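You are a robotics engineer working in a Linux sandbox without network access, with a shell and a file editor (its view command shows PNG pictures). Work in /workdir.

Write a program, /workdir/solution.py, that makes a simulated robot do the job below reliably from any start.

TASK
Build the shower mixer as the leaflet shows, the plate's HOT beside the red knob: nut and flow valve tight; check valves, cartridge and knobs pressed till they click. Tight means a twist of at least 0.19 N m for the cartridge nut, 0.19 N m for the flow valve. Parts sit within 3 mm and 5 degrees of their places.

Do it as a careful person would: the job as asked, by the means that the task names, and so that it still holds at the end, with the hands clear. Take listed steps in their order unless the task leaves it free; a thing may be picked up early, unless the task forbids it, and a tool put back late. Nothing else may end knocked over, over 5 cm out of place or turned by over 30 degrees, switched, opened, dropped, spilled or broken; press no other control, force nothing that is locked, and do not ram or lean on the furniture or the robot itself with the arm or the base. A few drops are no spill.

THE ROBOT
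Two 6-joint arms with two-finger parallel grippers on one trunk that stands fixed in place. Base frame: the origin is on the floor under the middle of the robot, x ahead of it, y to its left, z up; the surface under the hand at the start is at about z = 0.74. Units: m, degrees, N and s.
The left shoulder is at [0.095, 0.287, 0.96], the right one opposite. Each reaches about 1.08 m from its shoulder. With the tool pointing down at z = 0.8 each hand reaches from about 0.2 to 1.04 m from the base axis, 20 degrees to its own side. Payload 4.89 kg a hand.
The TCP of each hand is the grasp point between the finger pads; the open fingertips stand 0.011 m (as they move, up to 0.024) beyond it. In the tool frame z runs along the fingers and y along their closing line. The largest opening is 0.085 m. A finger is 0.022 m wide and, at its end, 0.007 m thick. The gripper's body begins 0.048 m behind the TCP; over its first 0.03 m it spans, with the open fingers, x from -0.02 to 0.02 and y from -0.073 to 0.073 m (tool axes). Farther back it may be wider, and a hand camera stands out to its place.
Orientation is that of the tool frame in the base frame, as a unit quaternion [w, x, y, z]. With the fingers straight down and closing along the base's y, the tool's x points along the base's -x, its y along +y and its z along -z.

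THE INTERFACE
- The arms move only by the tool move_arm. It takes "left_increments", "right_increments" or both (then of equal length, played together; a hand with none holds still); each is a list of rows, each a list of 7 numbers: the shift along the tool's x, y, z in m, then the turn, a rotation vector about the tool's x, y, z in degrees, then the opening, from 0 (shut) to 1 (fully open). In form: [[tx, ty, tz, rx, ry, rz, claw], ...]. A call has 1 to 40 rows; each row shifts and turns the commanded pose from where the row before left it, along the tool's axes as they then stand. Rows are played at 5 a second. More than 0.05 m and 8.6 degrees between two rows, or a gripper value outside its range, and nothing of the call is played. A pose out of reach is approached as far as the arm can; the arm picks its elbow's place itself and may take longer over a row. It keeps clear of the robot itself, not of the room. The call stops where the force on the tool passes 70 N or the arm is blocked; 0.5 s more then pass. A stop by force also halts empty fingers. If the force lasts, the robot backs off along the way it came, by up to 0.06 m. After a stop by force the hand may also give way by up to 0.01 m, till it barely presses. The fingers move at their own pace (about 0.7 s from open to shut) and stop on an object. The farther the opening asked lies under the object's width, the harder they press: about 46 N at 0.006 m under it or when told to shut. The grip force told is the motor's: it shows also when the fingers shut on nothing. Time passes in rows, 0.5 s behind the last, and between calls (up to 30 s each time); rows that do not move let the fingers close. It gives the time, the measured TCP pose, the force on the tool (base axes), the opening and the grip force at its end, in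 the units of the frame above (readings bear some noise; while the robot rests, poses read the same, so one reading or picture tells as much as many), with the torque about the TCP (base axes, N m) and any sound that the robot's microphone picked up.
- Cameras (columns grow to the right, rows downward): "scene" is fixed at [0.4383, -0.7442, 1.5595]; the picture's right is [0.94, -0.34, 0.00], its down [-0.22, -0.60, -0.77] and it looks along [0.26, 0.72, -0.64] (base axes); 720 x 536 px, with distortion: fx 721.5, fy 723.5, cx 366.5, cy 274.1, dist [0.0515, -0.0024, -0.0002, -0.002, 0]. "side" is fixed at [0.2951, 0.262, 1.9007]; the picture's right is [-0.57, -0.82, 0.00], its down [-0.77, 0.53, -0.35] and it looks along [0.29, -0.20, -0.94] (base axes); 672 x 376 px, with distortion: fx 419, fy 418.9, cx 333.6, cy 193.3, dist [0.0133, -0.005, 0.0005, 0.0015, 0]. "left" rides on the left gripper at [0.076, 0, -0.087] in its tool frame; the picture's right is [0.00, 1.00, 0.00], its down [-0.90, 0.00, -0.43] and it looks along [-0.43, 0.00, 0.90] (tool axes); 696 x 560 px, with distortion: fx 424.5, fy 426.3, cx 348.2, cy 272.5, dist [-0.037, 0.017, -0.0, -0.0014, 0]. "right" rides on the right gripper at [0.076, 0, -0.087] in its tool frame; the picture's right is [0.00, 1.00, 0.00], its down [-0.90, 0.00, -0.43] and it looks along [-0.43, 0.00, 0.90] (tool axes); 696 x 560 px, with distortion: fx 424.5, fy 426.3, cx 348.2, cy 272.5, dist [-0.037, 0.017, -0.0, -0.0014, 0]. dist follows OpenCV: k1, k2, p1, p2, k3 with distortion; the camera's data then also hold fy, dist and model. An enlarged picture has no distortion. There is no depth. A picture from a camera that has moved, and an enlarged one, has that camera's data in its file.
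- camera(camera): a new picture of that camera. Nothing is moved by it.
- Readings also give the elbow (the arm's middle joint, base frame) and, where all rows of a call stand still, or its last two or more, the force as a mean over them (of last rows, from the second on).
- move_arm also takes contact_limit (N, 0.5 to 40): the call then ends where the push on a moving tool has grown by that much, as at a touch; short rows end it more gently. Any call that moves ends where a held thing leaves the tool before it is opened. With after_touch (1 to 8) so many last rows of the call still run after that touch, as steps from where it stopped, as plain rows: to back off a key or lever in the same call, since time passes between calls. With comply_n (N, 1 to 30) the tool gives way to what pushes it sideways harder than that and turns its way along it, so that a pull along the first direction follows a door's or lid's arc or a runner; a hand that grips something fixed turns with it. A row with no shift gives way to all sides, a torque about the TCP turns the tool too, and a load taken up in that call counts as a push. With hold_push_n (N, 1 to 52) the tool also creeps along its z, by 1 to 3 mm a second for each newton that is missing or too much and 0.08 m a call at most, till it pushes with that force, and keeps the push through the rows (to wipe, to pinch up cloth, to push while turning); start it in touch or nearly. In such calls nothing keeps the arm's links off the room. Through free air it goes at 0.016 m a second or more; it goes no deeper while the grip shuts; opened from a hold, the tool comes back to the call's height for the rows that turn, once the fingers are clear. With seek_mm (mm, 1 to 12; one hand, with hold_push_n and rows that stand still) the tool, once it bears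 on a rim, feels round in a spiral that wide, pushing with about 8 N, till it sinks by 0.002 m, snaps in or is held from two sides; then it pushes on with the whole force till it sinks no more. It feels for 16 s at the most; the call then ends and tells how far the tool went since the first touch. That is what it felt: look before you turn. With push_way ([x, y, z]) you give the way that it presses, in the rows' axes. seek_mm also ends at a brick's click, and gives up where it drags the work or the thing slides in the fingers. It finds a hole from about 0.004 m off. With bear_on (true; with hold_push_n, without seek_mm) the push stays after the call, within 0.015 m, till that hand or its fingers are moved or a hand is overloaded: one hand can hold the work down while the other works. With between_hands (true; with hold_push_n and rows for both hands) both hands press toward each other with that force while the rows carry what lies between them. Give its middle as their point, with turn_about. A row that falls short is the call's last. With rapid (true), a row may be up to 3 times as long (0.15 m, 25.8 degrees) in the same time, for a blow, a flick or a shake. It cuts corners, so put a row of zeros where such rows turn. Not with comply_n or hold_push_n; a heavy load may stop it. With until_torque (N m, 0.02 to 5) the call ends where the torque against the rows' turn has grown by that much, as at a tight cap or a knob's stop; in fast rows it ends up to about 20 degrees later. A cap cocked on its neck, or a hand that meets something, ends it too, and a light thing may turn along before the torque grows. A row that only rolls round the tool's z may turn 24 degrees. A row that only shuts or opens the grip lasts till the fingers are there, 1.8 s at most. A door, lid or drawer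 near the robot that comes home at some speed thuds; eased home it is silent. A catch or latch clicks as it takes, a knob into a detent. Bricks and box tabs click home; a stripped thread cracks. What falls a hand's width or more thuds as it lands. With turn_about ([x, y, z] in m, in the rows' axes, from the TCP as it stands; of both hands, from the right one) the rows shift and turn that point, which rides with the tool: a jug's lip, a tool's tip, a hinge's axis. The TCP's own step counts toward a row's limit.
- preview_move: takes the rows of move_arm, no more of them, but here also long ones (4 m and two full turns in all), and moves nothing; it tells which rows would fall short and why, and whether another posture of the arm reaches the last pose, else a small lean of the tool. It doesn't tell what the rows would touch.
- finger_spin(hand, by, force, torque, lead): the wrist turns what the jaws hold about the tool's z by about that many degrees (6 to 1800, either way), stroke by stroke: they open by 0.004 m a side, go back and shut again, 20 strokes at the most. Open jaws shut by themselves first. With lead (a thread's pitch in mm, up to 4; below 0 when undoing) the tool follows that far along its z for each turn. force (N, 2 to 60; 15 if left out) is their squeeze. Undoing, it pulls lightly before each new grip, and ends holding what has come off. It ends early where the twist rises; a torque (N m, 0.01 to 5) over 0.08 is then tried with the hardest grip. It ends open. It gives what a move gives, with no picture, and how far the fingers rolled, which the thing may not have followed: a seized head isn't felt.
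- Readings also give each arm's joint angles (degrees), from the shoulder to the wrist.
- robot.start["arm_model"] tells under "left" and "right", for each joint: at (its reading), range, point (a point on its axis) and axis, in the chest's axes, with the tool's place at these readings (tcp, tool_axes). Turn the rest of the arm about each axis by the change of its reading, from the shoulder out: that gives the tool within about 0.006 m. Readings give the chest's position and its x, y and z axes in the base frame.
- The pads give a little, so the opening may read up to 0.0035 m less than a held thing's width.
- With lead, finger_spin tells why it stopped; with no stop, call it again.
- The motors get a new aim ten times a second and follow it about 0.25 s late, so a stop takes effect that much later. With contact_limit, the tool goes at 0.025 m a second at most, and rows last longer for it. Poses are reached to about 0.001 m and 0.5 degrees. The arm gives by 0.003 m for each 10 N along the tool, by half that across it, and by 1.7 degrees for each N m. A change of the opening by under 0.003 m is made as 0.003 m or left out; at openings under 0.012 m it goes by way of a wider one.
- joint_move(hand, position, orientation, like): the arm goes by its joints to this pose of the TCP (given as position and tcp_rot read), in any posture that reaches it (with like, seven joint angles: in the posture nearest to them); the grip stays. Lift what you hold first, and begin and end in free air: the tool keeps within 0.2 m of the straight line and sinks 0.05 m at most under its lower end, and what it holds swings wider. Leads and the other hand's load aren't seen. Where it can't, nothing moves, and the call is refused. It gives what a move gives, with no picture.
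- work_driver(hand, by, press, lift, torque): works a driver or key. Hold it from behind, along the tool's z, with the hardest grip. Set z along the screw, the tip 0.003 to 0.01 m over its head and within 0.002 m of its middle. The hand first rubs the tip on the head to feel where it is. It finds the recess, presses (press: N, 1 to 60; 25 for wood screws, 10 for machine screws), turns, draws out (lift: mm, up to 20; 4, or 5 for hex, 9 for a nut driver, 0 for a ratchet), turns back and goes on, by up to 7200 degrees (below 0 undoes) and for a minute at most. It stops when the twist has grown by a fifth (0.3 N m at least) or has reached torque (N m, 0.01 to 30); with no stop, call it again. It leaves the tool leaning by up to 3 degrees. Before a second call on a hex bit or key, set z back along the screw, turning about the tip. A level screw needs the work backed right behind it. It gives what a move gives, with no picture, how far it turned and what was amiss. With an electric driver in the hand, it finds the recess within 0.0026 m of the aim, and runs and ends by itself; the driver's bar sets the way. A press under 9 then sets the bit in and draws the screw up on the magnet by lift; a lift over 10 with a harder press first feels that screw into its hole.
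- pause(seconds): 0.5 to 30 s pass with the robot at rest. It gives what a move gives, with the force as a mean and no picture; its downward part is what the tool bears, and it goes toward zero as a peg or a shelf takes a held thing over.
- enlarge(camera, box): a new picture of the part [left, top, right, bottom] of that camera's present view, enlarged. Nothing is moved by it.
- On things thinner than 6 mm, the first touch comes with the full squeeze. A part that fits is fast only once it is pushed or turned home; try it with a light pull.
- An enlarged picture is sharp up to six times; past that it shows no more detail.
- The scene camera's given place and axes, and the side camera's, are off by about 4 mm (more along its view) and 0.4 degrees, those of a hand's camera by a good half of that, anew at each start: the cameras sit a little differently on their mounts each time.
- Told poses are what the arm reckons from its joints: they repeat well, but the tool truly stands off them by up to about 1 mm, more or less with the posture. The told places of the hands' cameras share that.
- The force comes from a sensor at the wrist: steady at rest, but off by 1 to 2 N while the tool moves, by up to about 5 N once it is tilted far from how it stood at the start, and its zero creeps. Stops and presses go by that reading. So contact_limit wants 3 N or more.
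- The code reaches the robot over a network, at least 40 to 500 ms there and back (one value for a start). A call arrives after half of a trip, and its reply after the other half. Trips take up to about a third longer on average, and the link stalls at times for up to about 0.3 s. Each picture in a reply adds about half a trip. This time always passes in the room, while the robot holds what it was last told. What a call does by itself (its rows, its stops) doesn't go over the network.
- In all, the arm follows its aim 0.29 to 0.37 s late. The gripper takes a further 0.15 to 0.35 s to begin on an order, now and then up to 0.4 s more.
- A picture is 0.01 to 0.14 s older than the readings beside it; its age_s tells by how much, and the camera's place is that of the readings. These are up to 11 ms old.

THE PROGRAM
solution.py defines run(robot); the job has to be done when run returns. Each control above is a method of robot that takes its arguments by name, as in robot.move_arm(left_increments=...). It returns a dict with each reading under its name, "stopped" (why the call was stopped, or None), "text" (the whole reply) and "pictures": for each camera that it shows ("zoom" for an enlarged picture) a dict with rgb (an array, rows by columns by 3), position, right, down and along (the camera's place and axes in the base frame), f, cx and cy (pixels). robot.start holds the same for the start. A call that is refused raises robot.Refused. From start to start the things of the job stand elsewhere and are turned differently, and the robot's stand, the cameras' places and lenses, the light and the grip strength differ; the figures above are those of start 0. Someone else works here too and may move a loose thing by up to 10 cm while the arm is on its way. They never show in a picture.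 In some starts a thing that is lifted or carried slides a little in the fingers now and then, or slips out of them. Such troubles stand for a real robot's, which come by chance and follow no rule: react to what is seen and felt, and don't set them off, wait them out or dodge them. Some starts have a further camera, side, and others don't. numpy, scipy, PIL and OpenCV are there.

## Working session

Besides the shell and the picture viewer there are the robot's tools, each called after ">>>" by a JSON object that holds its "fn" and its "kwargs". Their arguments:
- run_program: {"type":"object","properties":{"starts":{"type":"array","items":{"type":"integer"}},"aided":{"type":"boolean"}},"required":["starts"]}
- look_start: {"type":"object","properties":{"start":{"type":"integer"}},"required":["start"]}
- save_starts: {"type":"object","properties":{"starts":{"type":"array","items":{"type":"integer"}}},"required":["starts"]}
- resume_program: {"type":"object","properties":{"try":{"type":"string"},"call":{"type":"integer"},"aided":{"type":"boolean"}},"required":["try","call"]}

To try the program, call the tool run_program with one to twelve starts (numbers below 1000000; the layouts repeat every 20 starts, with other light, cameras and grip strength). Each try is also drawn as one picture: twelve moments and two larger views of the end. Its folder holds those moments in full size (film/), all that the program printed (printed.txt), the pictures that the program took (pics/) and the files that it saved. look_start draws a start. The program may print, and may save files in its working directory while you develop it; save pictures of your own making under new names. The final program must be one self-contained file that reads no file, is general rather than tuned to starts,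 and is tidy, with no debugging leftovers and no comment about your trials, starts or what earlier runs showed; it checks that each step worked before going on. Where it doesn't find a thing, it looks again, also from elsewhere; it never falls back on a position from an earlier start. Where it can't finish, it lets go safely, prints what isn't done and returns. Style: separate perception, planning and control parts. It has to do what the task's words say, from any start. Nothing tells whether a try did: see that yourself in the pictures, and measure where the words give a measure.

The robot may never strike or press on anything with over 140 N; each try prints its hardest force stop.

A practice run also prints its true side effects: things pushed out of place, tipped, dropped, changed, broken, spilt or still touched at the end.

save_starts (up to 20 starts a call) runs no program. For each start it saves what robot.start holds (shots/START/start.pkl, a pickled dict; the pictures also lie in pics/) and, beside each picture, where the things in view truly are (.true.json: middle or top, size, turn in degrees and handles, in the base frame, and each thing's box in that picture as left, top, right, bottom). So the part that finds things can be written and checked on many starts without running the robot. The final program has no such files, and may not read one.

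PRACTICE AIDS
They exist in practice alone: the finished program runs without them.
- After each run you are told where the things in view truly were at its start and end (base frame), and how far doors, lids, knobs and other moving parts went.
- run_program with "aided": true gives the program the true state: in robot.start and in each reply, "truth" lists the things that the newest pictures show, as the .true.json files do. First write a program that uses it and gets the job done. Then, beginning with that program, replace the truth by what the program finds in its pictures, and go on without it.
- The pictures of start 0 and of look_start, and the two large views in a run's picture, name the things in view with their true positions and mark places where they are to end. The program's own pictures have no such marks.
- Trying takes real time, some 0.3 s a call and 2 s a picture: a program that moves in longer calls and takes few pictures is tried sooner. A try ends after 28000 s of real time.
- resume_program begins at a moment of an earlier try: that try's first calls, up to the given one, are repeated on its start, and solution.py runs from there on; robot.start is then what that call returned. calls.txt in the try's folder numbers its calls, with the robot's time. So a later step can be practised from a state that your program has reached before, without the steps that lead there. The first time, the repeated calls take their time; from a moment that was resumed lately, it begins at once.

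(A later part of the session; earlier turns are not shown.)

View /workdir/tmp/m1.png

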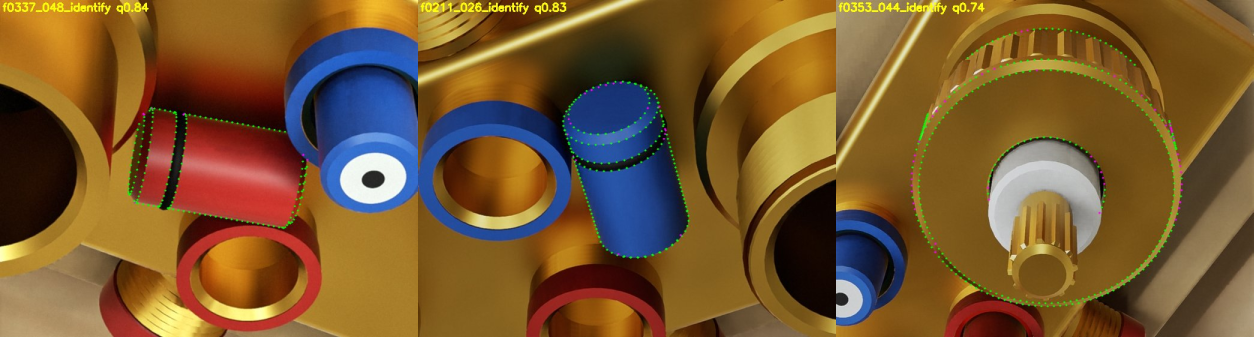

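```bash
cd /workdir && wc -l src/*.py && cat mk.sh && cat src/h_job.py
```

```text
   129 src/a_geometry.py
   347 src/b_shapes.py
   200 src/c_vision.py
   227 src/d_finding.py
   257 src/e_scene.py
   364 src/f_planning.py
   156 src/g_control.py
   380 src/h_job.py
  2060 total
#!/bin/bash
# mk.sh [dev [STATEFILE]] 
cd /workdir
cat src/[a-z]_*.py > solution.py
if [ "$1" = dev ]; then cat exp/harness.py >> solution.py; fi
if [ -n "$2" ]; then echo "RESUME = '$(readlink -f $2)'" >> solution.py; fi
python3 -m py_compile solution.py


# ======================================================================================
# Control: the job
# ======================================================================================

SIDES = {"left": 1, "right": -1}
TIGHT = 0.3
PRESS_FORCES = (12, 22, 32, 42, 52)
HANDLINGS = 16


class Job:
    """Finds the things and fits the parts one by one, checking each step and trying anew after a setback."""

    def __init__(self, robot):
        readings = dict(robot.start)
        chest = Pose(robot.start["chest position"], orthonormal(np.array(robot.start["chest axes"], float).T))
        self.arms = {side: Arm(robot, side, readings) for side in SIDES}
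        self.scene = Scene()
        self.planner = Planner(self.scene, {side: Kinematics(robot.start["arm_model"][side], chest) for side in SIDES})
        self.working = None
        self.failed_grasps = []

    def build(self):
        self.get_to_know_the_table()
        for part in self.scene.parts:
            self.fit(part)
            print(f"{part.name}: fitted")

    # ---- moving about ----

    @staticmethod
    def parking(side):
        return Pose([0.4, 0.62 * SIDES[side], TABLE + 0.36], TOOL_DOWN)

    def use(self, side):
        """Gives an arm, once the other is out of its way."""
        if self.working not in (None, side):
            self.park()
        self.working = side
        return self.arms[side]

    def park(self):
        if self.working is not None:
            self.travel(self.arms[self.working], self.parking(self.working))
            self.working = None

    def travel(self, arm, goal):
        """Brings the tool to the goal or, if things are near it or a part is carried, to a free pose above it."""
        route = self.planner.route(arm.side, arm.pose, goal, arm.load)
        if route is None:
            raise Setback("no way leads there")
        if not arm.load and arm.opening < WIDEST:
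            arm.move(route[:1])
            arm.opening = WIDEST
        arm.move(route, CARRYING if arm.load else FAST)

    def tour(self, target, distance, count, sides=tuple(SIDES)):
        """Yields an arm at each of so many viewpoints of the target, each as unlike the earlier ones as can be."""
        options = {side: self.planner.viewpoints(side, target, distance) for side in sides}
        side = max(sides, key=lambda side: (min(len(options[side]), 12), side == self.working))
        poses, taken = options[side], []
        while poses and len(taken) < count:
            pose = max(poses, key=lambda pose: min((pose.gap(other)[1] for other in taken), default=0))
            poses.remove(pose)
            arm = self.use(side)
            if self.planner.route(side, arm.pose, pose):
                self.travel(arm, pose)
                taken.append(pose)
                yield arm

    # ---- looking ----

    def survey(self, turned):
        """Views of all of the table within reach, from above everything on it."""
        views = []
        for side, sign in SIDES.items():
            arm = self.use(side)
            for x, y, pitch in ((0.38, 0.48, 17), (0.63, 0.48, 33), (0.63, 0.16, 33), (0.38, 0.16, 17)):
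                pose = looking_at(np.array([x, sign * y, TABLE + 0.44]), 0.0, -sign * turned, pitch)
                if self.scene.body is None:
                    arm.move([pose])
                else:
                    self.travel(arm, pose)
                views.append(arm.look())
            arm.move([self.parking(side)])
            self.working = None
        return views

    def get_to_know_the_table(self):
        for side, arm in self.arms.items():
            arm.opening = WIDEST
            arm.move([arm.pose.raised(max(0.0, self.parking(side).p[2] - arm.pose.p[2])), self.parking(side)])
        views = []
        for turned in (0, 35):
            views += self.survey(turned)
            for arm in self.arms.values():
                learn_table_tint(arm.camera, [view for view in views if view.camera is arm.camera])
            evidence = [Evidence(view) for view in views]
            if self.scene.find_fixtures(evidence):
                break
        else:
            raise Failure("the mixer's body is not in sight")
        self.scene.find_parts(evidence)
        nearer, farther = sorted(SIDES, key=lambda side: SIDES[side] * self.scene.body.p[1], reverse=True)
        bodies = {side: self.calibrate(side) for side in (farther, nearer)}
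        self.scene.body = Pose([*bodies[nearer].p[:2], TABLE], bodies[nearer].R)
        for side, body in bodies.items():
            self.arms[side].camera.offset = self.scene.body.p - body.p
        self.scene.find_leaflet(evidence)
        self.scene.find_parts(evidence)

    def calibrate(self, side):
        """Looks at the body from unlike directions to learn a camera's mounting; gives the body's pose."""
        scene, views, fits = self.scene, [], []
        middle = scene.body.apply(BODY.middle)
        freedoms = shifts(4 * MM, EX, EY, EZ) + turns(2, EZ) + turns(0.5, EX, EY)
        for arm in self.tour(middle, 0.27, 12, [side]):
            view = arm.look(middle, 0.19)
            fit, quality = fit_shape(view, BODY, scene.body, freedoms)
            if quality > FITTED_QUALITY:
                if not views and not blue_toward_origin(view, fit):
                    scene.body, fit = (pose @ Pose(R=turn(EZ, 180)) for pose in (scene.body, fit))
                views.append(view)
                fits.append(fit)
            if len(views) == 4:
                break
        if len(views) < 2:
            raise Failure(f"the {side} camera gets no good view of the body")
        return calibrate(self.arms[side].camera, views, fits)

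    def hunt(self, part):
        """Looks for a part around where it last was, then all over the table and on the body."""
        if part.last_seen is not None and self.examine(part, part.last_seen):
            return
        for turned in (0, 35):
            evidence = [Evidence(view) for view in self.survey(turned)]
            self.scene.find_parts(evidence)
            if self.visit(part, self.scene.candidates(evidence, part)) or self.examine(part, self.scene.body.p):
                return
        raise Failure(f"the {part.name} is nowhere in sight")

    def examine(self, part, near):
        """Looks around a place from several sides; tells whether the part was found, on the table or off it."""
        scene, target = self.scene, np.array([*near[:2], TABLE + 0.02])
        evidence = [Evidence(arm.look()) for arm in self.tour(target, 0.3, 3)]
        if not evidence:
            return False
        scene.review(evidence[0], but=part)
        on_table = scene.candidates(evidence, part, target, 0.3)
        return self.visit(part, on_table + scene.perches(evidence, part, target, 0.15))

    def visit(self, part, poses):
        """Goes to look at the places of some rough poses, in their order; tells whether the part was found at one."""
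        return any(self.verify(arm, part, group) for group in by_place(part.shape, poses)
                   for arm in self.tour(group[0].apply(part.shape.middle), 0.2 + part.shape.radius, 2))

    def verify(self, arm, part, poses):
        """Sets the part's pose by an enlarged view of the place of some rough ones; tells whether it is there."""
        view = arm.look(poses[0].apply(part.shape.middle), 2.4 * part.shape.radius)
        part.place(self.scene.identify(view, part, poses))
        return part.pose is not None

    def look_closely(self, arm, part):
        """Brings the part's pose, and its neighbours', up to date from where the hand is."""
        evidence = Evidence(arm.look())
        poses = [part.pose] + self.scene.candidates([evidence], part, part.last_seen, 0.13)
        if not any(self.verify(arm, part, group) for group in by_place(part.shape, poses)[:2]):
            raise Setback("it is not where it was")
        self.scene.review(evidence, but=part)

    @staticmethod
    def look_at_load(arm):
        """Brings the pose of the part in the hand up to date; tells whether it was seen."""
        load, shape = arm.load, arm.load.part.shape
        view = arm.look((arm.pose @ load.pose).apply(shape.middle), 2.3 * shape.radius)
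        seen = fit_in_hand(view, load.part, arm.pose, load.pose)
        load.pose = seen or load.pose
        return seen is not None

    def looks_seated(self, arm, part):
        """Whether the part shows on its seat, from where the hand is or else from other sides."""
        middle = self.scene.seat(part).apply(part.shape.middle)
        arm.open(WIDEST)
        return any(self.scene.seated(arm.look(middle, 0.18), part)
                   for arm in itertools.chain([arm], self.tour(middle, 0.22, 2)))

    # ---- handling ----

    def fit(self, part):
        """Handles the part, as often as it takes, till it is fitted."""
        self.failed_grasps = []
        for arm in self.arms.values():
            arm.clicked = False
        for _ in range(HANDLINGS):
            try:
                self.handle(part)
            except Setback as setback:
                print(f"{part.name}: {setback}")
                self.back_off(part)
            if part.fitted:
                return
        raise Failure(f"the {part.name} could not be fitted")

    def handle(self, part):
        """Takes the part and fits it, or puts it down in a way that brings it nearer to that."""
        if part.pose is None:
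            self.hunt(part)
            if not (part.clicks or part.lead) and self.scene.entered(part):
                part.fitted = self.looks_seated(self.arms[self.working], part)
                return
        plan = self.approach(part)
        arm = self.arms[plan.side]
        self.take(arm, part, plan)
        if plan.fits:
            self.fasten(arm, plan, self.insert(arm, plan))
        else:
            self.put_down(arm, plan)

    def back_off(self, part):
        """Frees the working hand after a setback and lifts it clear."""
        if self.working is None:
            return
        arm = self.arms[self.working]
        part.fitted = part.clicks and arm.clicked
        for _ in range(3):
            with contextlib.suppress(Setback):
                if arm.load and not part.fitted:
                    arm.wait(4)
                    self.set_aside(arm)
                break
        if arm.opening == 0 and part.pose is None:
            part.last_seen = arm.pose.p
        with contextlib.suppress(Setback):
            if arm.opening == 0 and arm.width > 4 * MM:
                arm.open(min(arm.width + 0.01, WIDEST))
            arm.rise(np.clip(TABLE + 0.27 - arm.pose.p[2], 0.0, 0.06))

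    def approach(self, part):
        """Plans the part's next handling and brings the hand over it, planning anew from a close look."""
        def bias(plan):
            angle = self.arms[plan.side].pose.gap(plan.grasp)[1]
            failures = sum(np.all(np.less(plan.grasp.gap(grasp), (0.015, 20))) for grasp in self.failed_grasps)
            return 0.4 * (plan.side != self.working) + 2 * failures + (0.8 * ramp(angle, 0, 25) if looks else 0)

        for looks in range(4):
            plan = self.planner.plan(part, {side: arm.pose for side, arm in self.arms.items()}, bias)
            if plan is None:
                part.pose = None
                raise Setback("no grasp is free")
            arm = self.use(plan.side)
            shift = np.linalg.norm((arm.pose.p - plan.grasp.p)[:2])
            if looks and shift < 0.012 and arm.pose.gap(plan.grasp)[1] < 12:
                return plan
            self.failed_grasps.append(plan.grasp)
            self.travel(arm, plan.grasp.raised(LOOK_HEIGHT))
            self.failed_grasps.pop()
            if looks < 3:
                self.look_closely(arm, part)
        return plan

    def take(self, arm, part, plan):
        """Grips the part as planned, the pads coming down in their own plane; a started thread is undone."""
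        self.failed_grasps.append(plan.grasp)
        grip, closing = plan.grip, plan.grasp.R[:, 1]
        upward = EZ - closing[2] * closing
        arm.open(plan.opening)
        arm.move([plan.grasp.shifted(upward / upward[2] * (arm.pose.p[2] - plan.grasp.p[2]))], CARRYING)
        if arm.feel(plan.grasp) > 2.5 * MM:
            raise Setback("the fingers met something on their way down")
        held = arm.pose.inverse() @ part.pose
        if part.lead and self.scene.entered(part):
            arm.spin(-1440, part.lead, 2 * TIGHT)
        part.pose = None
        widths = [grip.width] + [other.width for other in part.grips if grip not in part.grips]
        arm.grasp(min(widths) * MM, grip.width * MM)
        self.failed_grasps.pop()
        aside = held.apply(np.array([0, grip.y, (grip.low + grip.high) / 2]) * MM)[1]
        arm.load = Load(part, held.shifted(-aside * EY), arm.width)

    def put_down(self, arm, plan):
        load, goal = arm.load, plan.goal
        self.travel(arm, load.tool_for(goal))
        arm.feel(load.tool_for(goal).raised(0.012))
        self.look_at_load(arm)
        arm.feel(load.tool_for(goal).raised(0.008))
        arm.feel(load.tool_for(goal).raised(-0.006), CREEPING)
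        position = (arm.pose @ load.pose).p
        arm.open(plan.opening)
        load.part.place(Pose([*position[:2], goal.p[2]], goal.R))
        arm.rise(0.03)

    def set_aside(self, arm):
        """Lowers a part onto a free patch of the table, with room for however it may hang in the fingers."""
        part, lowest = arm.load.part, (arm.pose @ arm.load.pose).raised(-0.04)
        arm.load.pose = arm.pose.inverse() @ lowest
        middle = lowest.apply(part.shape.middle)
        for spot in self.planner.free_spots(part, arm.side, middle, Relief(self.scene.things())):
            goal = arm.pose.shifted((spot - middle) * [1, 1, 0])
            if self.planner.route(arm.side, arm.pose, goal, arm.load):
                self.travel(arm, goal)
                break
        arm.feel(arm.pose.raised(TABLE - arm.pose.p[2]))

    def insert(self, arm, plan):
        """Brings the held part into its seat; gives the tool's pose in line with the seat."""
        load, part = arm.load, arm.load.part
        rise = (part.clear - part.seat[2]) * MM
        planned = load.tool_for(plan.goal)
        self.travel(arm, planned)
        for _ in range(4):
            arm.feel(load.tool_for(plan.goal).raised(rise + 0.009))
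            if not self.look_at_load(arm) or load.tool_for(plan.goal).gap(planned)[1] > 10:
                break
            view = arm.look(self.scene.body.apply(BODY.middle), 0.18)
            shift = self.scene.body_shift(view, [(part.shape, arm.pose @ load.pose)])
            seated = shift @ load.tool_for(plan.goal)
            arm.feel(seated.raised(rise + 0.003))
            if self.engage(arm, seated, pushing=plan.grip.y == 0):
                return shift @ planned
            arm.move([arm.pose.raised(seated.p[2] + rise + 0.005 - arm.pose.p[2])], SLOW)
        raise Setback("it will not go in as it is held")

    @staticmethod
    def engage(arm, seated, pushing):
        """Lowers the part by feel, pushing and seeking if it may; tells whether it has found its way in."""
        def inside():
            return arm.pose.p[2] - seated.p[2] < arm.load.part.engaged * MM

        arm.feel(seated.raised(-3 * MM), CREEPING)
        for _ in range(4):
            before = arm.pose.p[2]
            if not inside():
                arm.wait(6, hold_push_n=7 if pushing else 2)
            if before - arm.pose.p[2] < 1.5 * MM:
                break
        if pushing and not inside():
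            arm.wait(5, hold_push_n=10, seek_mm=3)
            arm.wait(8, hold_push_n=7)
        return inside()

    def fasten(self, arm, plan, centred):
        """Makes a part fast that has found its way in, lets go and checks the outcome."""
        part = arm.load.part
        arm.push(PRESS_FORCES if part.clicks else [6])
        pose = arm.pose @ arm.load.pose
        arm.open((plan.grip.width + 12) * MM)
        part.place(pose)
        if part.lead:
            arm.feel(centred.raised(arm.pose.p[2] - centred.p[2]))
            if not any(arm.spin(720, part.lead, TIGHT) for _ in range(4)):
                raise Setback("it does not get tight")
        if part.clicks and not (arm.clicked or self.press_with_fingertips(arm, part, centred)):
            raise Setback("it does not click")
        arm.rise(LOOK_HEIGHT)
        if not (part.clicks or self.looks_seated(arm, part)):
            raise Setback("it is not down on its seat")
        part.fitted = True

    def press_with_fingertips(self, arm, part, centred):
        """Presses the part's top with the shut fingers; tells whether it clicked."""
        top = Pose(self.scene.seat(part).apply(2 * part.shape.middle), centred.R).raised(fingertip(0.0))
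        arm.rise(top.p[2] + 0.035 - arm.pose.p[2])
        arm.open(0.0)
        arm.move([top.raised(0.035)], CARRYING)
        arm.feel(top.raised(-2 * MM))
        return arm.push(PRESS_FORCES)


def run(robot):
    job = Job(robot)
    try:
        job.build()
    except (Failure, Setback) as reason:
        print(f"giving up, since {reason}; not fitted:", ", ".join(part.name for part in job.scene.loose()))
    try:
        job.park()
    except Setback as setback:
        print(f"the hand could not be parked: {setback}")
```

```bash
cd /workdir && cat src/g_control.py
```

```text
# ======================================================================================
# Control: one arm
# ======================================================================================

FAST, CARRYING, SLOW, CREEPING = (0.04, 8.0), (0.018, 6.5), (0.004, 3.0), (0.002, 3.0)
LOWERING = 0.009
TOUCH = 4.0


class Setback(Exception):
    """A step went wrong in a way that a new attempt may put right."""


class Failure(Exception):
    """The job cannot be finished."""


class Arm:
    """One arm with its gripper and camera. Both arms share the dict of the latest readings."""

    def __init__(self, robot, side, readings):
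        self.robot, self.side, self.readings = robot, side, readings
        self.camera = Camera()
        self.lens = View(robot.start["pictures"][side], self.camera)
        self.mount = self.pose.inverse() @ self.lens.told
        self.opening = self.width
        self.aim = self.pose
        self.load = None
        self.clicked = False

    @property
    def pose(self):
        w, x, y, z = self.readings[self.side + "_tcp_rot"]
        return Pose(self.readings[self.side + "_position"] + self.camera.offset,
                    Rotation.from_quat([x, y, z, w]).as_matrix())

    @property
    def width(self):
        return self.readings[self.side + "_width"]

    @property
    def force(self):
        return np.array(self.readings[self.side + "_wrist_force"], float)

    def call(self, control, **arguments):
        try:
            reply = getattr(self.robot, control)(**arguments)
        except self.robot.Refused as refusal:
            raise Setback(f"{control} was refused: {refusal}") from refusal
        self.readings.update({key: value for key, value in reply.items() if key.startswith(("left_", "right_"))})
        heard = " ".join(line for line in reply["text"].splitlines() if line.startswith("heard"))
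        self.clicked = (self.clicked or "snap" in heard or "click" in heard) and "pop" not in heard
        return reply

    def play(self, steps, **options):
        """Plays up to 40 steps, each a shift and a turn in the tool's axes; tells why they were stopped, if they were."""
        claw = float(np.clip(self.opening / WIDEST, 0, 1))
        rows = [[*map(float, step), claw] for step in steps]
        stopped = self.call("move_arm", **{self.side + "_increments": rows}, **options)["stopped"]
        if self.load and (self.width < 0.7 * self.load.width or "left the tool" in (stopped or "")):
            self.load = replace(self.load, width=self.width) if self.width > 4 * MM else None
            raise Setback("it slid in the fingers" if self.load else "it slipped out of the fingers")
        return stopped

    def wait(self, rows=1, **options):
        return self.play(np.zeros((rows, 6)), **options)

    def follow(self, poses, pace, **options):
        """Moves through the poses in steps no longer than the pace (m, degrees); tells why it stopped, if it did.

        The arm comes to rest with some scatter about its aim, so only a share of a small miss is made up for.
        """
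        poses, shortfalls, force = list(poses), 0, self.force
        while poses:
            at, steps, miss = self.pose, [], self.pose.p - self.aim.p
            if np.linalg.norm(miss) < 1.5 * MM:
                at = at.shifted(-0.65 * miss)
            while poses and len(steps) < 39:
                sinking = (at.p[2] - poses[0].p[2]) / LOWERING if self.load else 0
                count = int(np.ceil(max(1, sinking, *np.divide(at.gap(poses[0]), pace))))
                step = np.r_[at.local(poses[0].p), rotvec(at.R.T @ poses[0].R)] / count
                steps.append(np.r_[step[:3], np.degrees(step[3:])])
                at = poses.pop(0) if count == 1 else at @ Pose().twisted(step, np.zeros(3))
            stopped = self.play(steps + [np.zeros(6)], **options)
            self.aim = self.pose if stopped else at
            if stopped:
                return stopped
            if at.gap(self.pose)[0] > 0.005 or at.gap(self.pose)[1] > 3:
                poses, shortfalls = [at] + poses, shortfalls + 1
                if np.linalg.norm(self.force) > np.linalg.norm(force) + 2 * TOUCH:
                    return "the hand met something"
                if shortfalls > 2:
                    return "the arm fell short"
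        return None

    def move(self, poses, pace=FAST):
        stopped = self.follow(poses, pace)
        if stopped:
            raise Setback(stopped)

    def feel(self, goal, pace=SLOW):
        """Moves to the goal till something is touched; gives the distance that is left."""
        before = self.force
        for _ in range(2):
            stopped = self.follow([goal], pace, contact_limit=TOUCH)
            if not stopped or np.linalg.norm(self.force - before) > 0.6 * TOUCH:
                break
        return self.pose.gap(goal)[0]

    def rise(self, height):
        self.move([self.pose.raised(height)], CARRYING)

    def open(self, opening):
        self.load = None
        if abs(opening - self.opening) > MM:
            self.opening = opening
            self.wait()

    def grasp(self, narrowest, widest):
        self.open(0.0)
        self.wait(2)
        if not 0.8 * narrowest - MM < self.width < widest + 4 * MM:
            raise Setback(f"the fingers closed to {self.width / MM:.0f} mm instead of {widest / MM:.0f} mm")

    def push(self, forces):
        """Pushes along the tool with rising forces till something clicks, then eases off; tells whether it did."""
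        for force in forces:
            if not self.clicked:
                self.wait(6, hold_push_n=force)
        self.wait(4, hold_push_n=2)
        return self.clicked

    def spin(self, degrees, lead, torque):
        """Turns a threaded part stroke by stroke; tells whether the twist rose to the torque."""
        reply = self.call("finger_spin", hand=self.side, by=degrees, force=20, torque=torque,
                          lead=float(np.copysign(lead, degrees)))
        self.opening = self.width
        return "twist" in (reply["stopped"] or "")

    def look(self, target=None, size=None):
        """A new picture: the whole view, or the part of it that spans size around the target."""
        reply = None
        if target is not None:
            camera = self.pose @ self.mount @ self.camera.correction
            half = max(58.0, 0.62 * size * self.lens.focal[0] / max(camera.local(target)[2], 0.03))
            if half < 0.45 * self.lens.size[0]:
                half = half * self.lens.size / self.lens.size[0]
                centre = np.clip(self.lens.project(target, camera), half, self.lens.size - half)
                box = [int(edge) for edge in np.r_[centre - half, centre + half]]
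                reply = self.call("enlarge", camera=self.side, box=box)["pictures"]["zoom"]
        picture = reply or self.call("camera", camera=self.side)["pictures"][self.side]
        width = self.width + (MM if self.load else 0)
        boxes = [(self.pose, low, high) for low, high in np.vstack([finger_boxes(width), PALM_BOXES[:1]])]
        return View(picture, self.camera, boxes)
```

```bash
cd /workdir && cat src/f_planning.py
```

```text
# ======================================================================================
# Planning
# ======================================================================================

LOOK_HEIGHT, LINK_RADIUS = 0.075, 0.065


class Kinematics:
    """One arm's joints, from the robot's arm model."""

    def __init__(self, model, chest):
        limits = np.array(model["range"], float)
        live = limits[:, 1] > limits[:, 0]
        self.limits, self.at = limits[live], np.array(model["at"], float)[live]
        self.points = chest.apply(np.array(model["point"])[live])
        self.axes = unit(np.array(model["axis"])[live]) @ chest.R.T
        self.home = chest @ Pose(model["tcp"], orthonormal(np.array(model["tool_axes"], float).T))
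        self.base = self.points[0]

    def forward(self, joints):
        R, shift, points, axes = np.tile(np.eye(3), (len(joints), 1, 1)), np.zeros((len(joints), 3)), [], []
        for point, axis, angle in zip(self.points, self.axes, (joints - self.at).T):
            points.append(R @ point + shift)
            axes.append(R @ axis)
            R = R @ turn(axis, angle)
            shift = points[-1] - R @ point
        return R @ self.home.p + shift, R @ self.home.R, np.stack(points, 1), np.stack(axes, 1)

    def solve(self, positions, rotations):
        """For each pose: the joint angles, whether they are safely usable, and points along the forearm and wrist."""
        wrists = positions + rotations @ WRIST_AT
        joints = np.tile(self.at, (len(positions), 1))
        joints[:, 0] += self.axes[0, 2] * wrapped(bearing(wrists - self.base) - bearing(self.home.p - self.base))
        for _ in range(16):
            tcp, R, points, axes = self.forward(joints)
            wrist = tcp + R @ WRIST_AT
            error = np.hstack([wrists - wrist, 0.2 * (rotations[..., 2] - R[..., 2])])
            J = np.dstack([np.cross(axes, wrist[:, None] - points), 0.2 * np.cross(axes, R[:, None, :, 2])])[:, :5]
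            step = np.linalg.solve(J @ J.transpose(0, 2, 1) + 1e-5 * np.eye(5), J @ error[..., None])[..., 0]
            joints[:, :5] += np.degrees(step) / np.maximum(1, np.abs(step).max(1, keepdims=True) / 0.35)
        roll = bearing(np.einsum("nji,nj->ni", R, rotations[..., 0])) * np.sign(self.axes[5] @ self.home.axis)
        joints[:, 5] = wrapped(joints[:, 5] + roll)
        usable = (np.abs(error).max(1) < MM) & ((joints > self.limits[:, 0] + 12)
                                                & (joints < self.limits[:, 1] - 12)).all(1)
        for point in (positions, wrists):
            own_side = point[:, 1] * np.sign(self.base[1])
            usable &= (point[:, 0] > 0.26) & (own_side > -np.minimum(0.32, point[:, 0] - 0.26))
            usable &= np.linalg.norm((point - self.base)[:, :2], axis=1) > 0.3
        chain = [points[:, 2], points[:, 3], points[:, 4], wrist]
        links = [a + share * (b - a) for a, b in zip(chain, chain[1:]) for share in (0.25, 0.5, 0.75, 1)]
        camera = positions + rotations @ CAMERA_AT
        usable &= np.linalg.norm(np.stack(links[:4], 1) - camera[:, None], axis=2).min(1) > 0.11
        return joints, usable, np.stack(links, 1)

    def strain(self, joints):
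        """Grows as the elbow straightens and the wrist nears the ends of its travel."""
        return ramp(joints[:, 2], 70, 10) ** 2 * 2 + ramp(np.abs(joints[:, 5]), 20, 160) ** 2 * 1.5


@functools.lru_cache(None)
def design_grasps(shape, grip, lean, tilts):
    """Ways to hold a part with the tool leaning by an angle from its axis, each a cost and the tool's pose.

    The poses are given in the frame of the grip's axis and close along its y. The hand stays off a table that
    the part rests on at any of the tilts.
    """
    axes, tip = tool_axes(0, lean), fingertip(grip.width * MM)
    flat = axes[:, [0, 2]]
    surface = shape.surface - [0, grip.y * MM, 0]
    downs = [-turn(EY, tilt)[2] for tilt in tilts]
    line = np.outer(np.arange(grip.low, grip.high + 0.1) * MM, EZ) @ flat
    beside = np.abs(surface[:, 1]) / MM - grip.width / 2
    wider = np.unique(np.round(surface[(beside > 0.6) & (beside < 22)] @ flat / MM), axis=0) * MM
    steps = np.arange(-0.02, 0.02, 0.5 * MM)
    tips = line.mean(0) + [0, 0.008] + np.stack(np.meshgrid(steps, steps), -1).reshape(-1, 2)
    inside = np.minimum(PAD_HALF_WIDTH - np.abs(line[:, 0] - tips[:, :1]),
                        PAD_LENGTH / 2 - np.abs(line[:, 1] - tips[:, 1:] + PAD_LENGTH / 2))
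    hold = ramp(inside, 0, 5 * MM).sum(1)
    spare = np.min([(surface @ down).max() - tips @ (down @ flat) - PAD_HALF_WIDTH * abs(down @ axes[:, 0])
                    for down in downs], 0)
    off_middle = np.abs(tips - [0, 0.009] - shape.middle @ flat).sum(1) / MM
    merit = np.minimum(hold, 14) + 0.5 * np.minimum(spare / MM, 3) - 0.06 * off_middle
    valid = (spare > 0.8 * MM) & (hold > 2) & (tips[:, 1] - tip + PALM_AT + 4 * MM < (surface @ axes[:, 2]).min())
    chosen, grasps = [], []
    for k in np.flatnonzero(valid)[np.argsort(-merit[valid])]:
        if chosen and (merit[k] < merit[chosen[0]] - 6 or np.abs(tips[chosen] - tips[k]).max(1).min() < 6 * MM):
            continue
        if ((np.abs(wider[:, 0] - tips[k, 0]) < PAD_HALF_WIDTH + MM) & (wider[:, 1] < tips[k, 1] + MM)).any():
            continue
        chosen.append(k)
        for flip in (0, 180):
            pose = Pose(flat @ (tips[k] - [0, tip]), axes @ turn(EZ, flip))
            palm = pose.apply(np.vstack([box_surface(low, high, 1.0) for low, high in PALM_BOXES]))
            if all((palm @ down).max() + 6 * MM < (surface @ down).max() for down in downs):
                cost = 2 * ramp(hold[k], 12, 2) + 0.1 * (merit[chosen[0]] - merit[k]) + 1.5 * ramp(off_middle[k], 12, 36)
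                grasps.append((cost, pose))
        if len(chosen) == 4:
            break
    return grasps


@dataclass
class Plan:
    """One handling of a part: the hand takes it at grasp and brings it to goal, a pose of the part.

    A plan that does not fit the part puts it back on the table with the rotation stance, turned about the vertical.
    """
    cost: float
    side: str
    grasp: Pose
    grip: Grip
    opening: float
    goal: Pose = None
    stance: np.ndarray = None

    @property
    def fits(self):
        return self.stance is None


@dataclass
class Load:
    """A part in a hand: its pose in the tool frame and the opening of the fingers on it."""
    part: Part
    pose: Pose
    width: float

    def tool_for(self, goal):
        """The tool's pose that brings the part to a goal."""
        return goal @ self.pose.inverse()


class Planner:
    """Chooses grasps, places and routes that the arms can reach and that keep clear of the scene."""

    CLEARANCE_COSTS = ((10 * MM, 0.3), (6 * MM, 0.6), (3.5 * MM, 1.5), (1.2 * MM, np.inf))
    PINCHES = ((0, 1 * MM), (0, 5 * MM), (0, 9 * MM), (20, 6 * MM), (40, 7 * MM))

    def __init__(self, scene, arms):
        self.scene, self.arms = scene, arms

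    def assess(self, side, poses, opening, obstacles):
        """The cost of each tool pose, entered from above; infinite where it is out of reach or blocked."""
        positions, rotations = stacked(poses)
        arm = self.arms[side]
        joints, usable, links = arm.solve(positions, rotations)
        usable &= arm.solve(positions + 0.05 * EZ, rotations)[1]
        usable &= obstacles.lift(links, LINK_RADIUS) < 0
        cost = np.where(usable, arm.strain(joints), np.inf)
        points = carried(hand_points(round(opening, 3), 4 * MM), positions[usable], rotations[usable])
        for margin, price in self.CLEARANCE_COSTS:
            cost[usable] += np.where(obstacles.lift(points, margin) > 0, price, 0)
        return cost

    def rank(self, plans, obstacles):
        """The plans whose grasps can be made, with the cost of those added, the cheapest first."""
        def key(plan):
            return plan.side, plan.opening

        for (side, opening), group in itertools.groupby(sorted(plans, key=key), key):
            group = list(group)
            for plan, cost in zip(group, self.assess(side, [plan.grasp for plan in group], opening, obstacles)):
                plan.cost += cost
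        return sorted((plan for plan in plans if plan.cost < np.inf), key=lambda plan: plan.cost)

    def variants(self, cost, grasp, grip, **more):
        """A grasp by either arm, with the fingers opened generously or sparingly."""
        return [Plan(cost + price, side, grasp, grip, min(grip.width * MM + extra, WIDEST), **more)
                for side in self.arms for extra, price in ((14 * MM, 0.0), (7 * MM, 0.7))]

    def fittings(self, part, pose, obstacles):
        """Plans that take the upright part from above and bring it to its seat."""
        if pose.tilt > 12:
            return []
        seat, plans = self.scene.seat(part), []
        for grip in (grip for grip in part.grips if grip.tips is not None):
            at = np.array([0, grip.y, grip.tips]) * MM + fingertip(grip.width * MM) * EZ
            holds = [Pose(at, tool_axes(spin)) for spin in grip.spins]
            ends = {side: self.assess(side, [seat @ hold for hold in holds], (grip.width + 12) * MM, obstacles)
                    for side in self.arms}
            for k, hold in enumerate(holds):
                for plan in self.variants(0.0, pose @ hold, grip):
                    end = k if part.symmetry == 360 else ends[plan.side].argmin()
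                    plan.cost, plan.goal = plan.cost + ends[plan.side][end], seat @ holds[end] @ hold.inverse()
                    plans.append(plan)
        return self.rank([plan for plan in plans if plan.cost < np.inf], obstacles)

    def turnovers(self, part, pose, tilt, obstacles):
        """Plans, as yet without a goal, whose grasps let the part be put down at the tilt."""
        lying, plans = 28 < pose.tilt < 152, []
        now = 5 * round(pose.tilt / 5) if lying else 180 * round(pose.tilt / 180)
        level = turn(EZ, bearing(pose.axis)) @ turn(EY, pose.tilt)
        for grip, tool_tilt in itertools.product(part.grips, (0, -20, 20, -40, -50)):
            lean = now + tool_tilt
            if abs(lean - tilt) > 50:
                continue
            frames = [level] if lying else [pose.R @ turn(EZ, spin) for spin in grip.spins[::2]]
            for (cost, hold), frame in itertools.product(design_grasps(part.shape, grip, lean, (now, tilt)), frames):
                plans += self.variants(cost + (abs(tool_tilt) + abs(lean - tilt)) / 100,
                                       Pose(pose.apply([0, grip.y * MM, 0]), frame) @ hold, grip,
                                       stance=turn(EY, tilt) @ frame.T @ pose.R)
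        return self.rank(plans, obstacles)

    def pinches(self, part, pose, tilt, obstacles):
        """Plans, as yet without a goal, that pinch the part in any direction, to fetch it from an awkward place."""
        if abs(pose.tilt - tilt) > 25:
            return []
        middle, plans = pose.apply(part.shape.middle), []
        hull = pose.apply(part.shape.hull) - middle
        stance = turn(EY, tilt - pose.tilt) @ turn(EZ, -bearing(pose.axis)) @ pose.R
        for spin, sign, (lean, aside) in itertools.product(range(0, 360, 15), (-1, 1), self.PINCHES):
            axes = tool_axes(bearing(pose.axis) + spin, sign * lean)
            across = hull @ axes[:, 1]
            width = round(np.ptp(across), 3)
            spare = -hull[:, 2].min() - 2.3 * MM - (PAD_HALF_WIDTH - aside) * abs(axes[2, 0])
            hold = Pose([-sign * aside, across.min() + width / 2, min(-spare / axes[2, 2], 0.012) - fingertip(width)])
            if width < WIDEST - 6 * MM:
                plans += self.variants(2.5 + 100 * aside + lean / 40 + 3 * (spin % 90 > 0), Pose(middle, axes) @ hold,
                                       Grip(width / MM, 0, 2 * part.shape.middle[2] / MM), stance=stance)
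        return self.rank(plans, obstacles)

    def free_spots(self, part, side, start, obstacles):
        """Places on the table with room for a part that a hand holds at the point start, the handiest first."""
        xs, ys = np.meshgrid(np.arange(0.35, 1.0, 0.03), np.arange(-0.7, 0.7, 0.03))
        spots = np.c_[xs.ravel(), ys.ravel(), np.full(xs.size, TABLE)]
        room, inset = obstacles.room(spots) - part.shape.radius, self.scene.inset(spots) - part.shape.radius
        seat = self.scene.seat(part).p

        def distance(point):
            return np.linalg.norm((spots - point)[:, :2], axis=1)

        nearest = min(self.arms, key=lambda name: np.linalg.norm(self.arms[name].base - seat))
        cost = distance(start) + 0.7 * distance(seat) + 0.3 * ramp(room, 0.11, 0.04) + 0.4 * ramp(inset, 0.16, 0.05)
        for name in {side, nearest}:
            cost += 0.6 * ramp(np.abs(distance(self.arms[name].base) - 0.6), 0.12, 0.3)
        cost[(room < 0.02) | (inset < 0.04)] = np.inf
        for _ in range(16):
            if cost.min() < np.inf:
                spot = spots[cost.argmin()]
                cost[distance(spot) < 0.05] = np.inf
                yield spot

    def place_for(self, load, plan, obstacles):
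        """Where to put down a part that is held as planned, such that its next handling goes well."""
        part = load.part
        for spot in self.free_spots(part, plan.side, plan.grasp.p, obstacles):
            goals = [Pose(spot, turn(EZ, yaw) @ plan.stance) @ Pose(-part.shape.middle) for yaw in range(0, 360, 20)]
            goals = [goal.raised(TABLE - goal.apply(part.shape.hull)[:, 2].min()) for goal in goals]
            tools = [load.tool_for(goal) for goal in goals]
            costs = self.assess(plan.side, tools, plan.opening, obstacles)
            costs += [abs(wrapped(tool.yaw - plan.grasp.yaw)) / 400 for tool in tools]
            for k in np.argsort(costs)[:9]:
                if costs[k] < 2.5 and self.can_go_on(part, goals[k], obstacles):
                    return goals[k]
        return None

    def can_go_on(self, part, pose, obstacles):
        """Whether a part at this pose can be fitted, or turned toward upright, without trouble."""
        if pose.tilt < 12:
            return any(plan.cost < 6 for plan in self.fittings(part, pose, obstacles))
        return any(plan.cost < 4 for plan in self.turnovers(part, pose, 90 * (pose.tilt > 152), obstacles))

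    def options(self, part, obstacles):
        """All plans for the part; those that leave more to be done cost more."""
        plans = self.fittings(part, part.pose, obstacles)
        for tilt, design in itertools.product(part.rests, (self.turnovers, self.pinches)):
            for plan in design(part, part.pose, tilt, obstacles):
                plan.cost += 6 + 4 * round(tilt / 90) + 8 * (tilt > part.pose.tilt + 60)
                plans.append(plan)
        return plans

    def plan(self, part, hands, bias):
        """The next handling of a part, given the pose of each hand; bias adds a cost to each plan."""
        obstacles, failures = Relief(self.scene.things(but=part)), collections.Counter()
        for plan in sorted(self.options(part, obstacles), key=lambda plan: plan.cost + bias(plan)):
            load = Load(part, plan.grasp.inverse() @ part.pose, plan.grip.width * MM)
            approach = (plan.side, round(plan.grasp.yaw / 20), round(plan.grasp.tilt / 20))
            kind = (plan.side, plan.fits, plan.fits or round(plan.stance[2, 2]), *np.round(load.pose.axis, 1))
            if failures[approach] or failures[kind] > (4 if plan.fits else 0):
                continue
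            if not self.route(plan.side, hands[plan.side], plan.grasp.raised(LOOK_HEIGHT)):
                failures[approach] += 1
                continue
            if not plan.fits:
                plan.goal = self.place_for(load, plan, obstacles)
            if plan.goal is not None and self.route(plan.side, plan.grasp, load.tool_for(plan.goal), load):
                return plan
            failures[kind] += 1
        return None

    def route(self, side, start, goal, load=None):
        """Poses that lead the tool over the things from above start to above goal.

        A held part is kept low, with room for its far ends to sag, and away from the table's edge and the body.
        """
        obstacles = Relief(self.scene.things(but=load and load.part))
        points, margin, floor = hand_points(WIDEST, 12 * MM), 0.016, 0.08
        if load:
            shape = load.part.shape
            cargo = load.pose.apply(np.vstack([thinned(shape.surface, 500), thinned(shape.hull, 100)]))
            cargo[:, 2] += 0.25 * np.maximum(np.linalg.norm(cargo[:, :2], axis=1) - 0.04, 0)
            points, margin, floor = np.vstack([hand_points(round(load.width, 3), 12 * MM), cargo]), 0.01, 0.012
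        way = (goal.p - start.p) * [1, 1, 0]
        aside = np.cross(EZ, unit(way) if np.linalg.norm(way) > 0.01 else EY)
        vias = [start.p + way / 2] + [start.p + share * way + sign * offset * aside for share in (0.2, 0.55, 0.9)
                                      for offset in (0.05, 0.1, 0.16, 0.24) for sign in (-1, 1)]
        vias += [vias[0] - back * heading(bearing(vias[0] - self.arms[side].base)) for back in (0.1, 0.2)]
        swing = wrapped(goal.yaw - start.yaw)
        for sweep, tilting in itertools.product((swing, swing - 360 * np.sign(swing)), (1.0, 0.25)):
            options = []
            for via in vias:
                positions, rotations = self._sweep(start, via, goal, sweep, tilting)
                if load:
                    positions[:, 2] = TABLE
                needed = positions[:, 2] + obstacles.lift(carried(points, positions, rotations), margin, floor)
                positions[:, 2] = self._drape(np.maximum(positions[:, 2], needed))
                steps = np.linalg.norm(np.diff(np.vstack([start.p, positions, goal.p]), axis=0), axis=1)
                cost = steps.sum()
                if load:
                    risk = 15 * (carried(cargo, positions, rotations)[..., 2].min(1) - TABLE)
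                    risk += 10 * ramp(self.scene.inset(positions), 0.08, 0.0) + 5 * self.scene.over_body(positions)
                    cost += (risk[1:] * steps[1:-1]).sum()
                options.append((cost, positions, rotations))
            for _, positions, rotations in sorted(options, key=lambda option: option[0]):
                links = self.arms[side].solve(positions, rotations)[2]
                needed = positions[:, 2] + obstacles.lift(links, LINK_RADIUS)
                positions[:, 2] = np.maximum(positions[:, 2], self._drape(needed))
                joints, usable, _ = self.arms[side].solve(positions, rotations)
                if usable[4:].all() and np.abs(np.diff(joints, axis=0)).max() < 40:
                    return [Pose(p, R) for p, R in zip(positions, rotations)]
        return None

    @staticmethod
    def _sweep(start, via, goal, sweep, tilting):
        """Poses along two straight legs that turn evenly about the vertical by sweep.

        The tool sheds its first tilt, and takes on its last one, within the share tilting of the way.
        """
        corners = np.array([start.p, via, goal.p])
        along = np.r_[0, np.cumsum(np.linalg.norm(np.diff(corners[:, :2], axis=0), axis=1) + 1e-6)]
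        first, last = (rotvec(turn(EZ, -pose.yaw) @ pose.R @ TOOL_DOWN) for pose in (start, goal))
        tilt = np.degrees(np.linalg.norm(last - first) if tilting == 1 else np.linalg.norm([first, last]) / tilting)
        shares = np.linspace(0, 1, int(max(along[-1] / 0.015, abs(sweep) / 6, tilt / 5)) + 2)
        positions = np.c_[np.interp(shares * along[-1], along, corners[:, 0]),
                          np.interp(shares * along[-1], along, corners[:, 1]),
                          np.interp(shares, (0, 1), corners[::2, 2])]
        tilts = np.outer(ramp(shares, tilting, 0), first) + np.outer(ramp(shares, 1 - tilting, 1), last)
        return positions, turn(EZ, start.yaw + shares * sweep) @ Rotation.from_rotvec(tilts).as_matrix() @ TOOL_DOWN

    @staticmethod
    def _drape(heights):
        """The lowest gently sloping profile that stays above the heights and their neighbours."""
        apart = np.abs(np.subtract.outer(np.arange(len(heights)), np.arange(len(heights))))
        return (heights - 0.02 * np.maximum(apart - 1, 0)).max(1)

    def viewpoints(self, side, target, distance):
        """Tool poses from which the arm can look at the target, the easiest first."""
        facing = bearing(target - self.arms[side].base)
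        poses = [looking_at(target, distance + more, facing + yaw, pitch)
                 for more, pitch, yaw in itertools.product((0, 0.07), (20, 0, 40, 55), (0, -40, 40, -80, 80))]
        costs = self.assess(side, poses, WIDEST, Relief(self.scene.things())) + 0.01 * np.arange(len(poses))
        return [poses[k] for k in np.argsort(costs) if costs[k] < 2.0]
```

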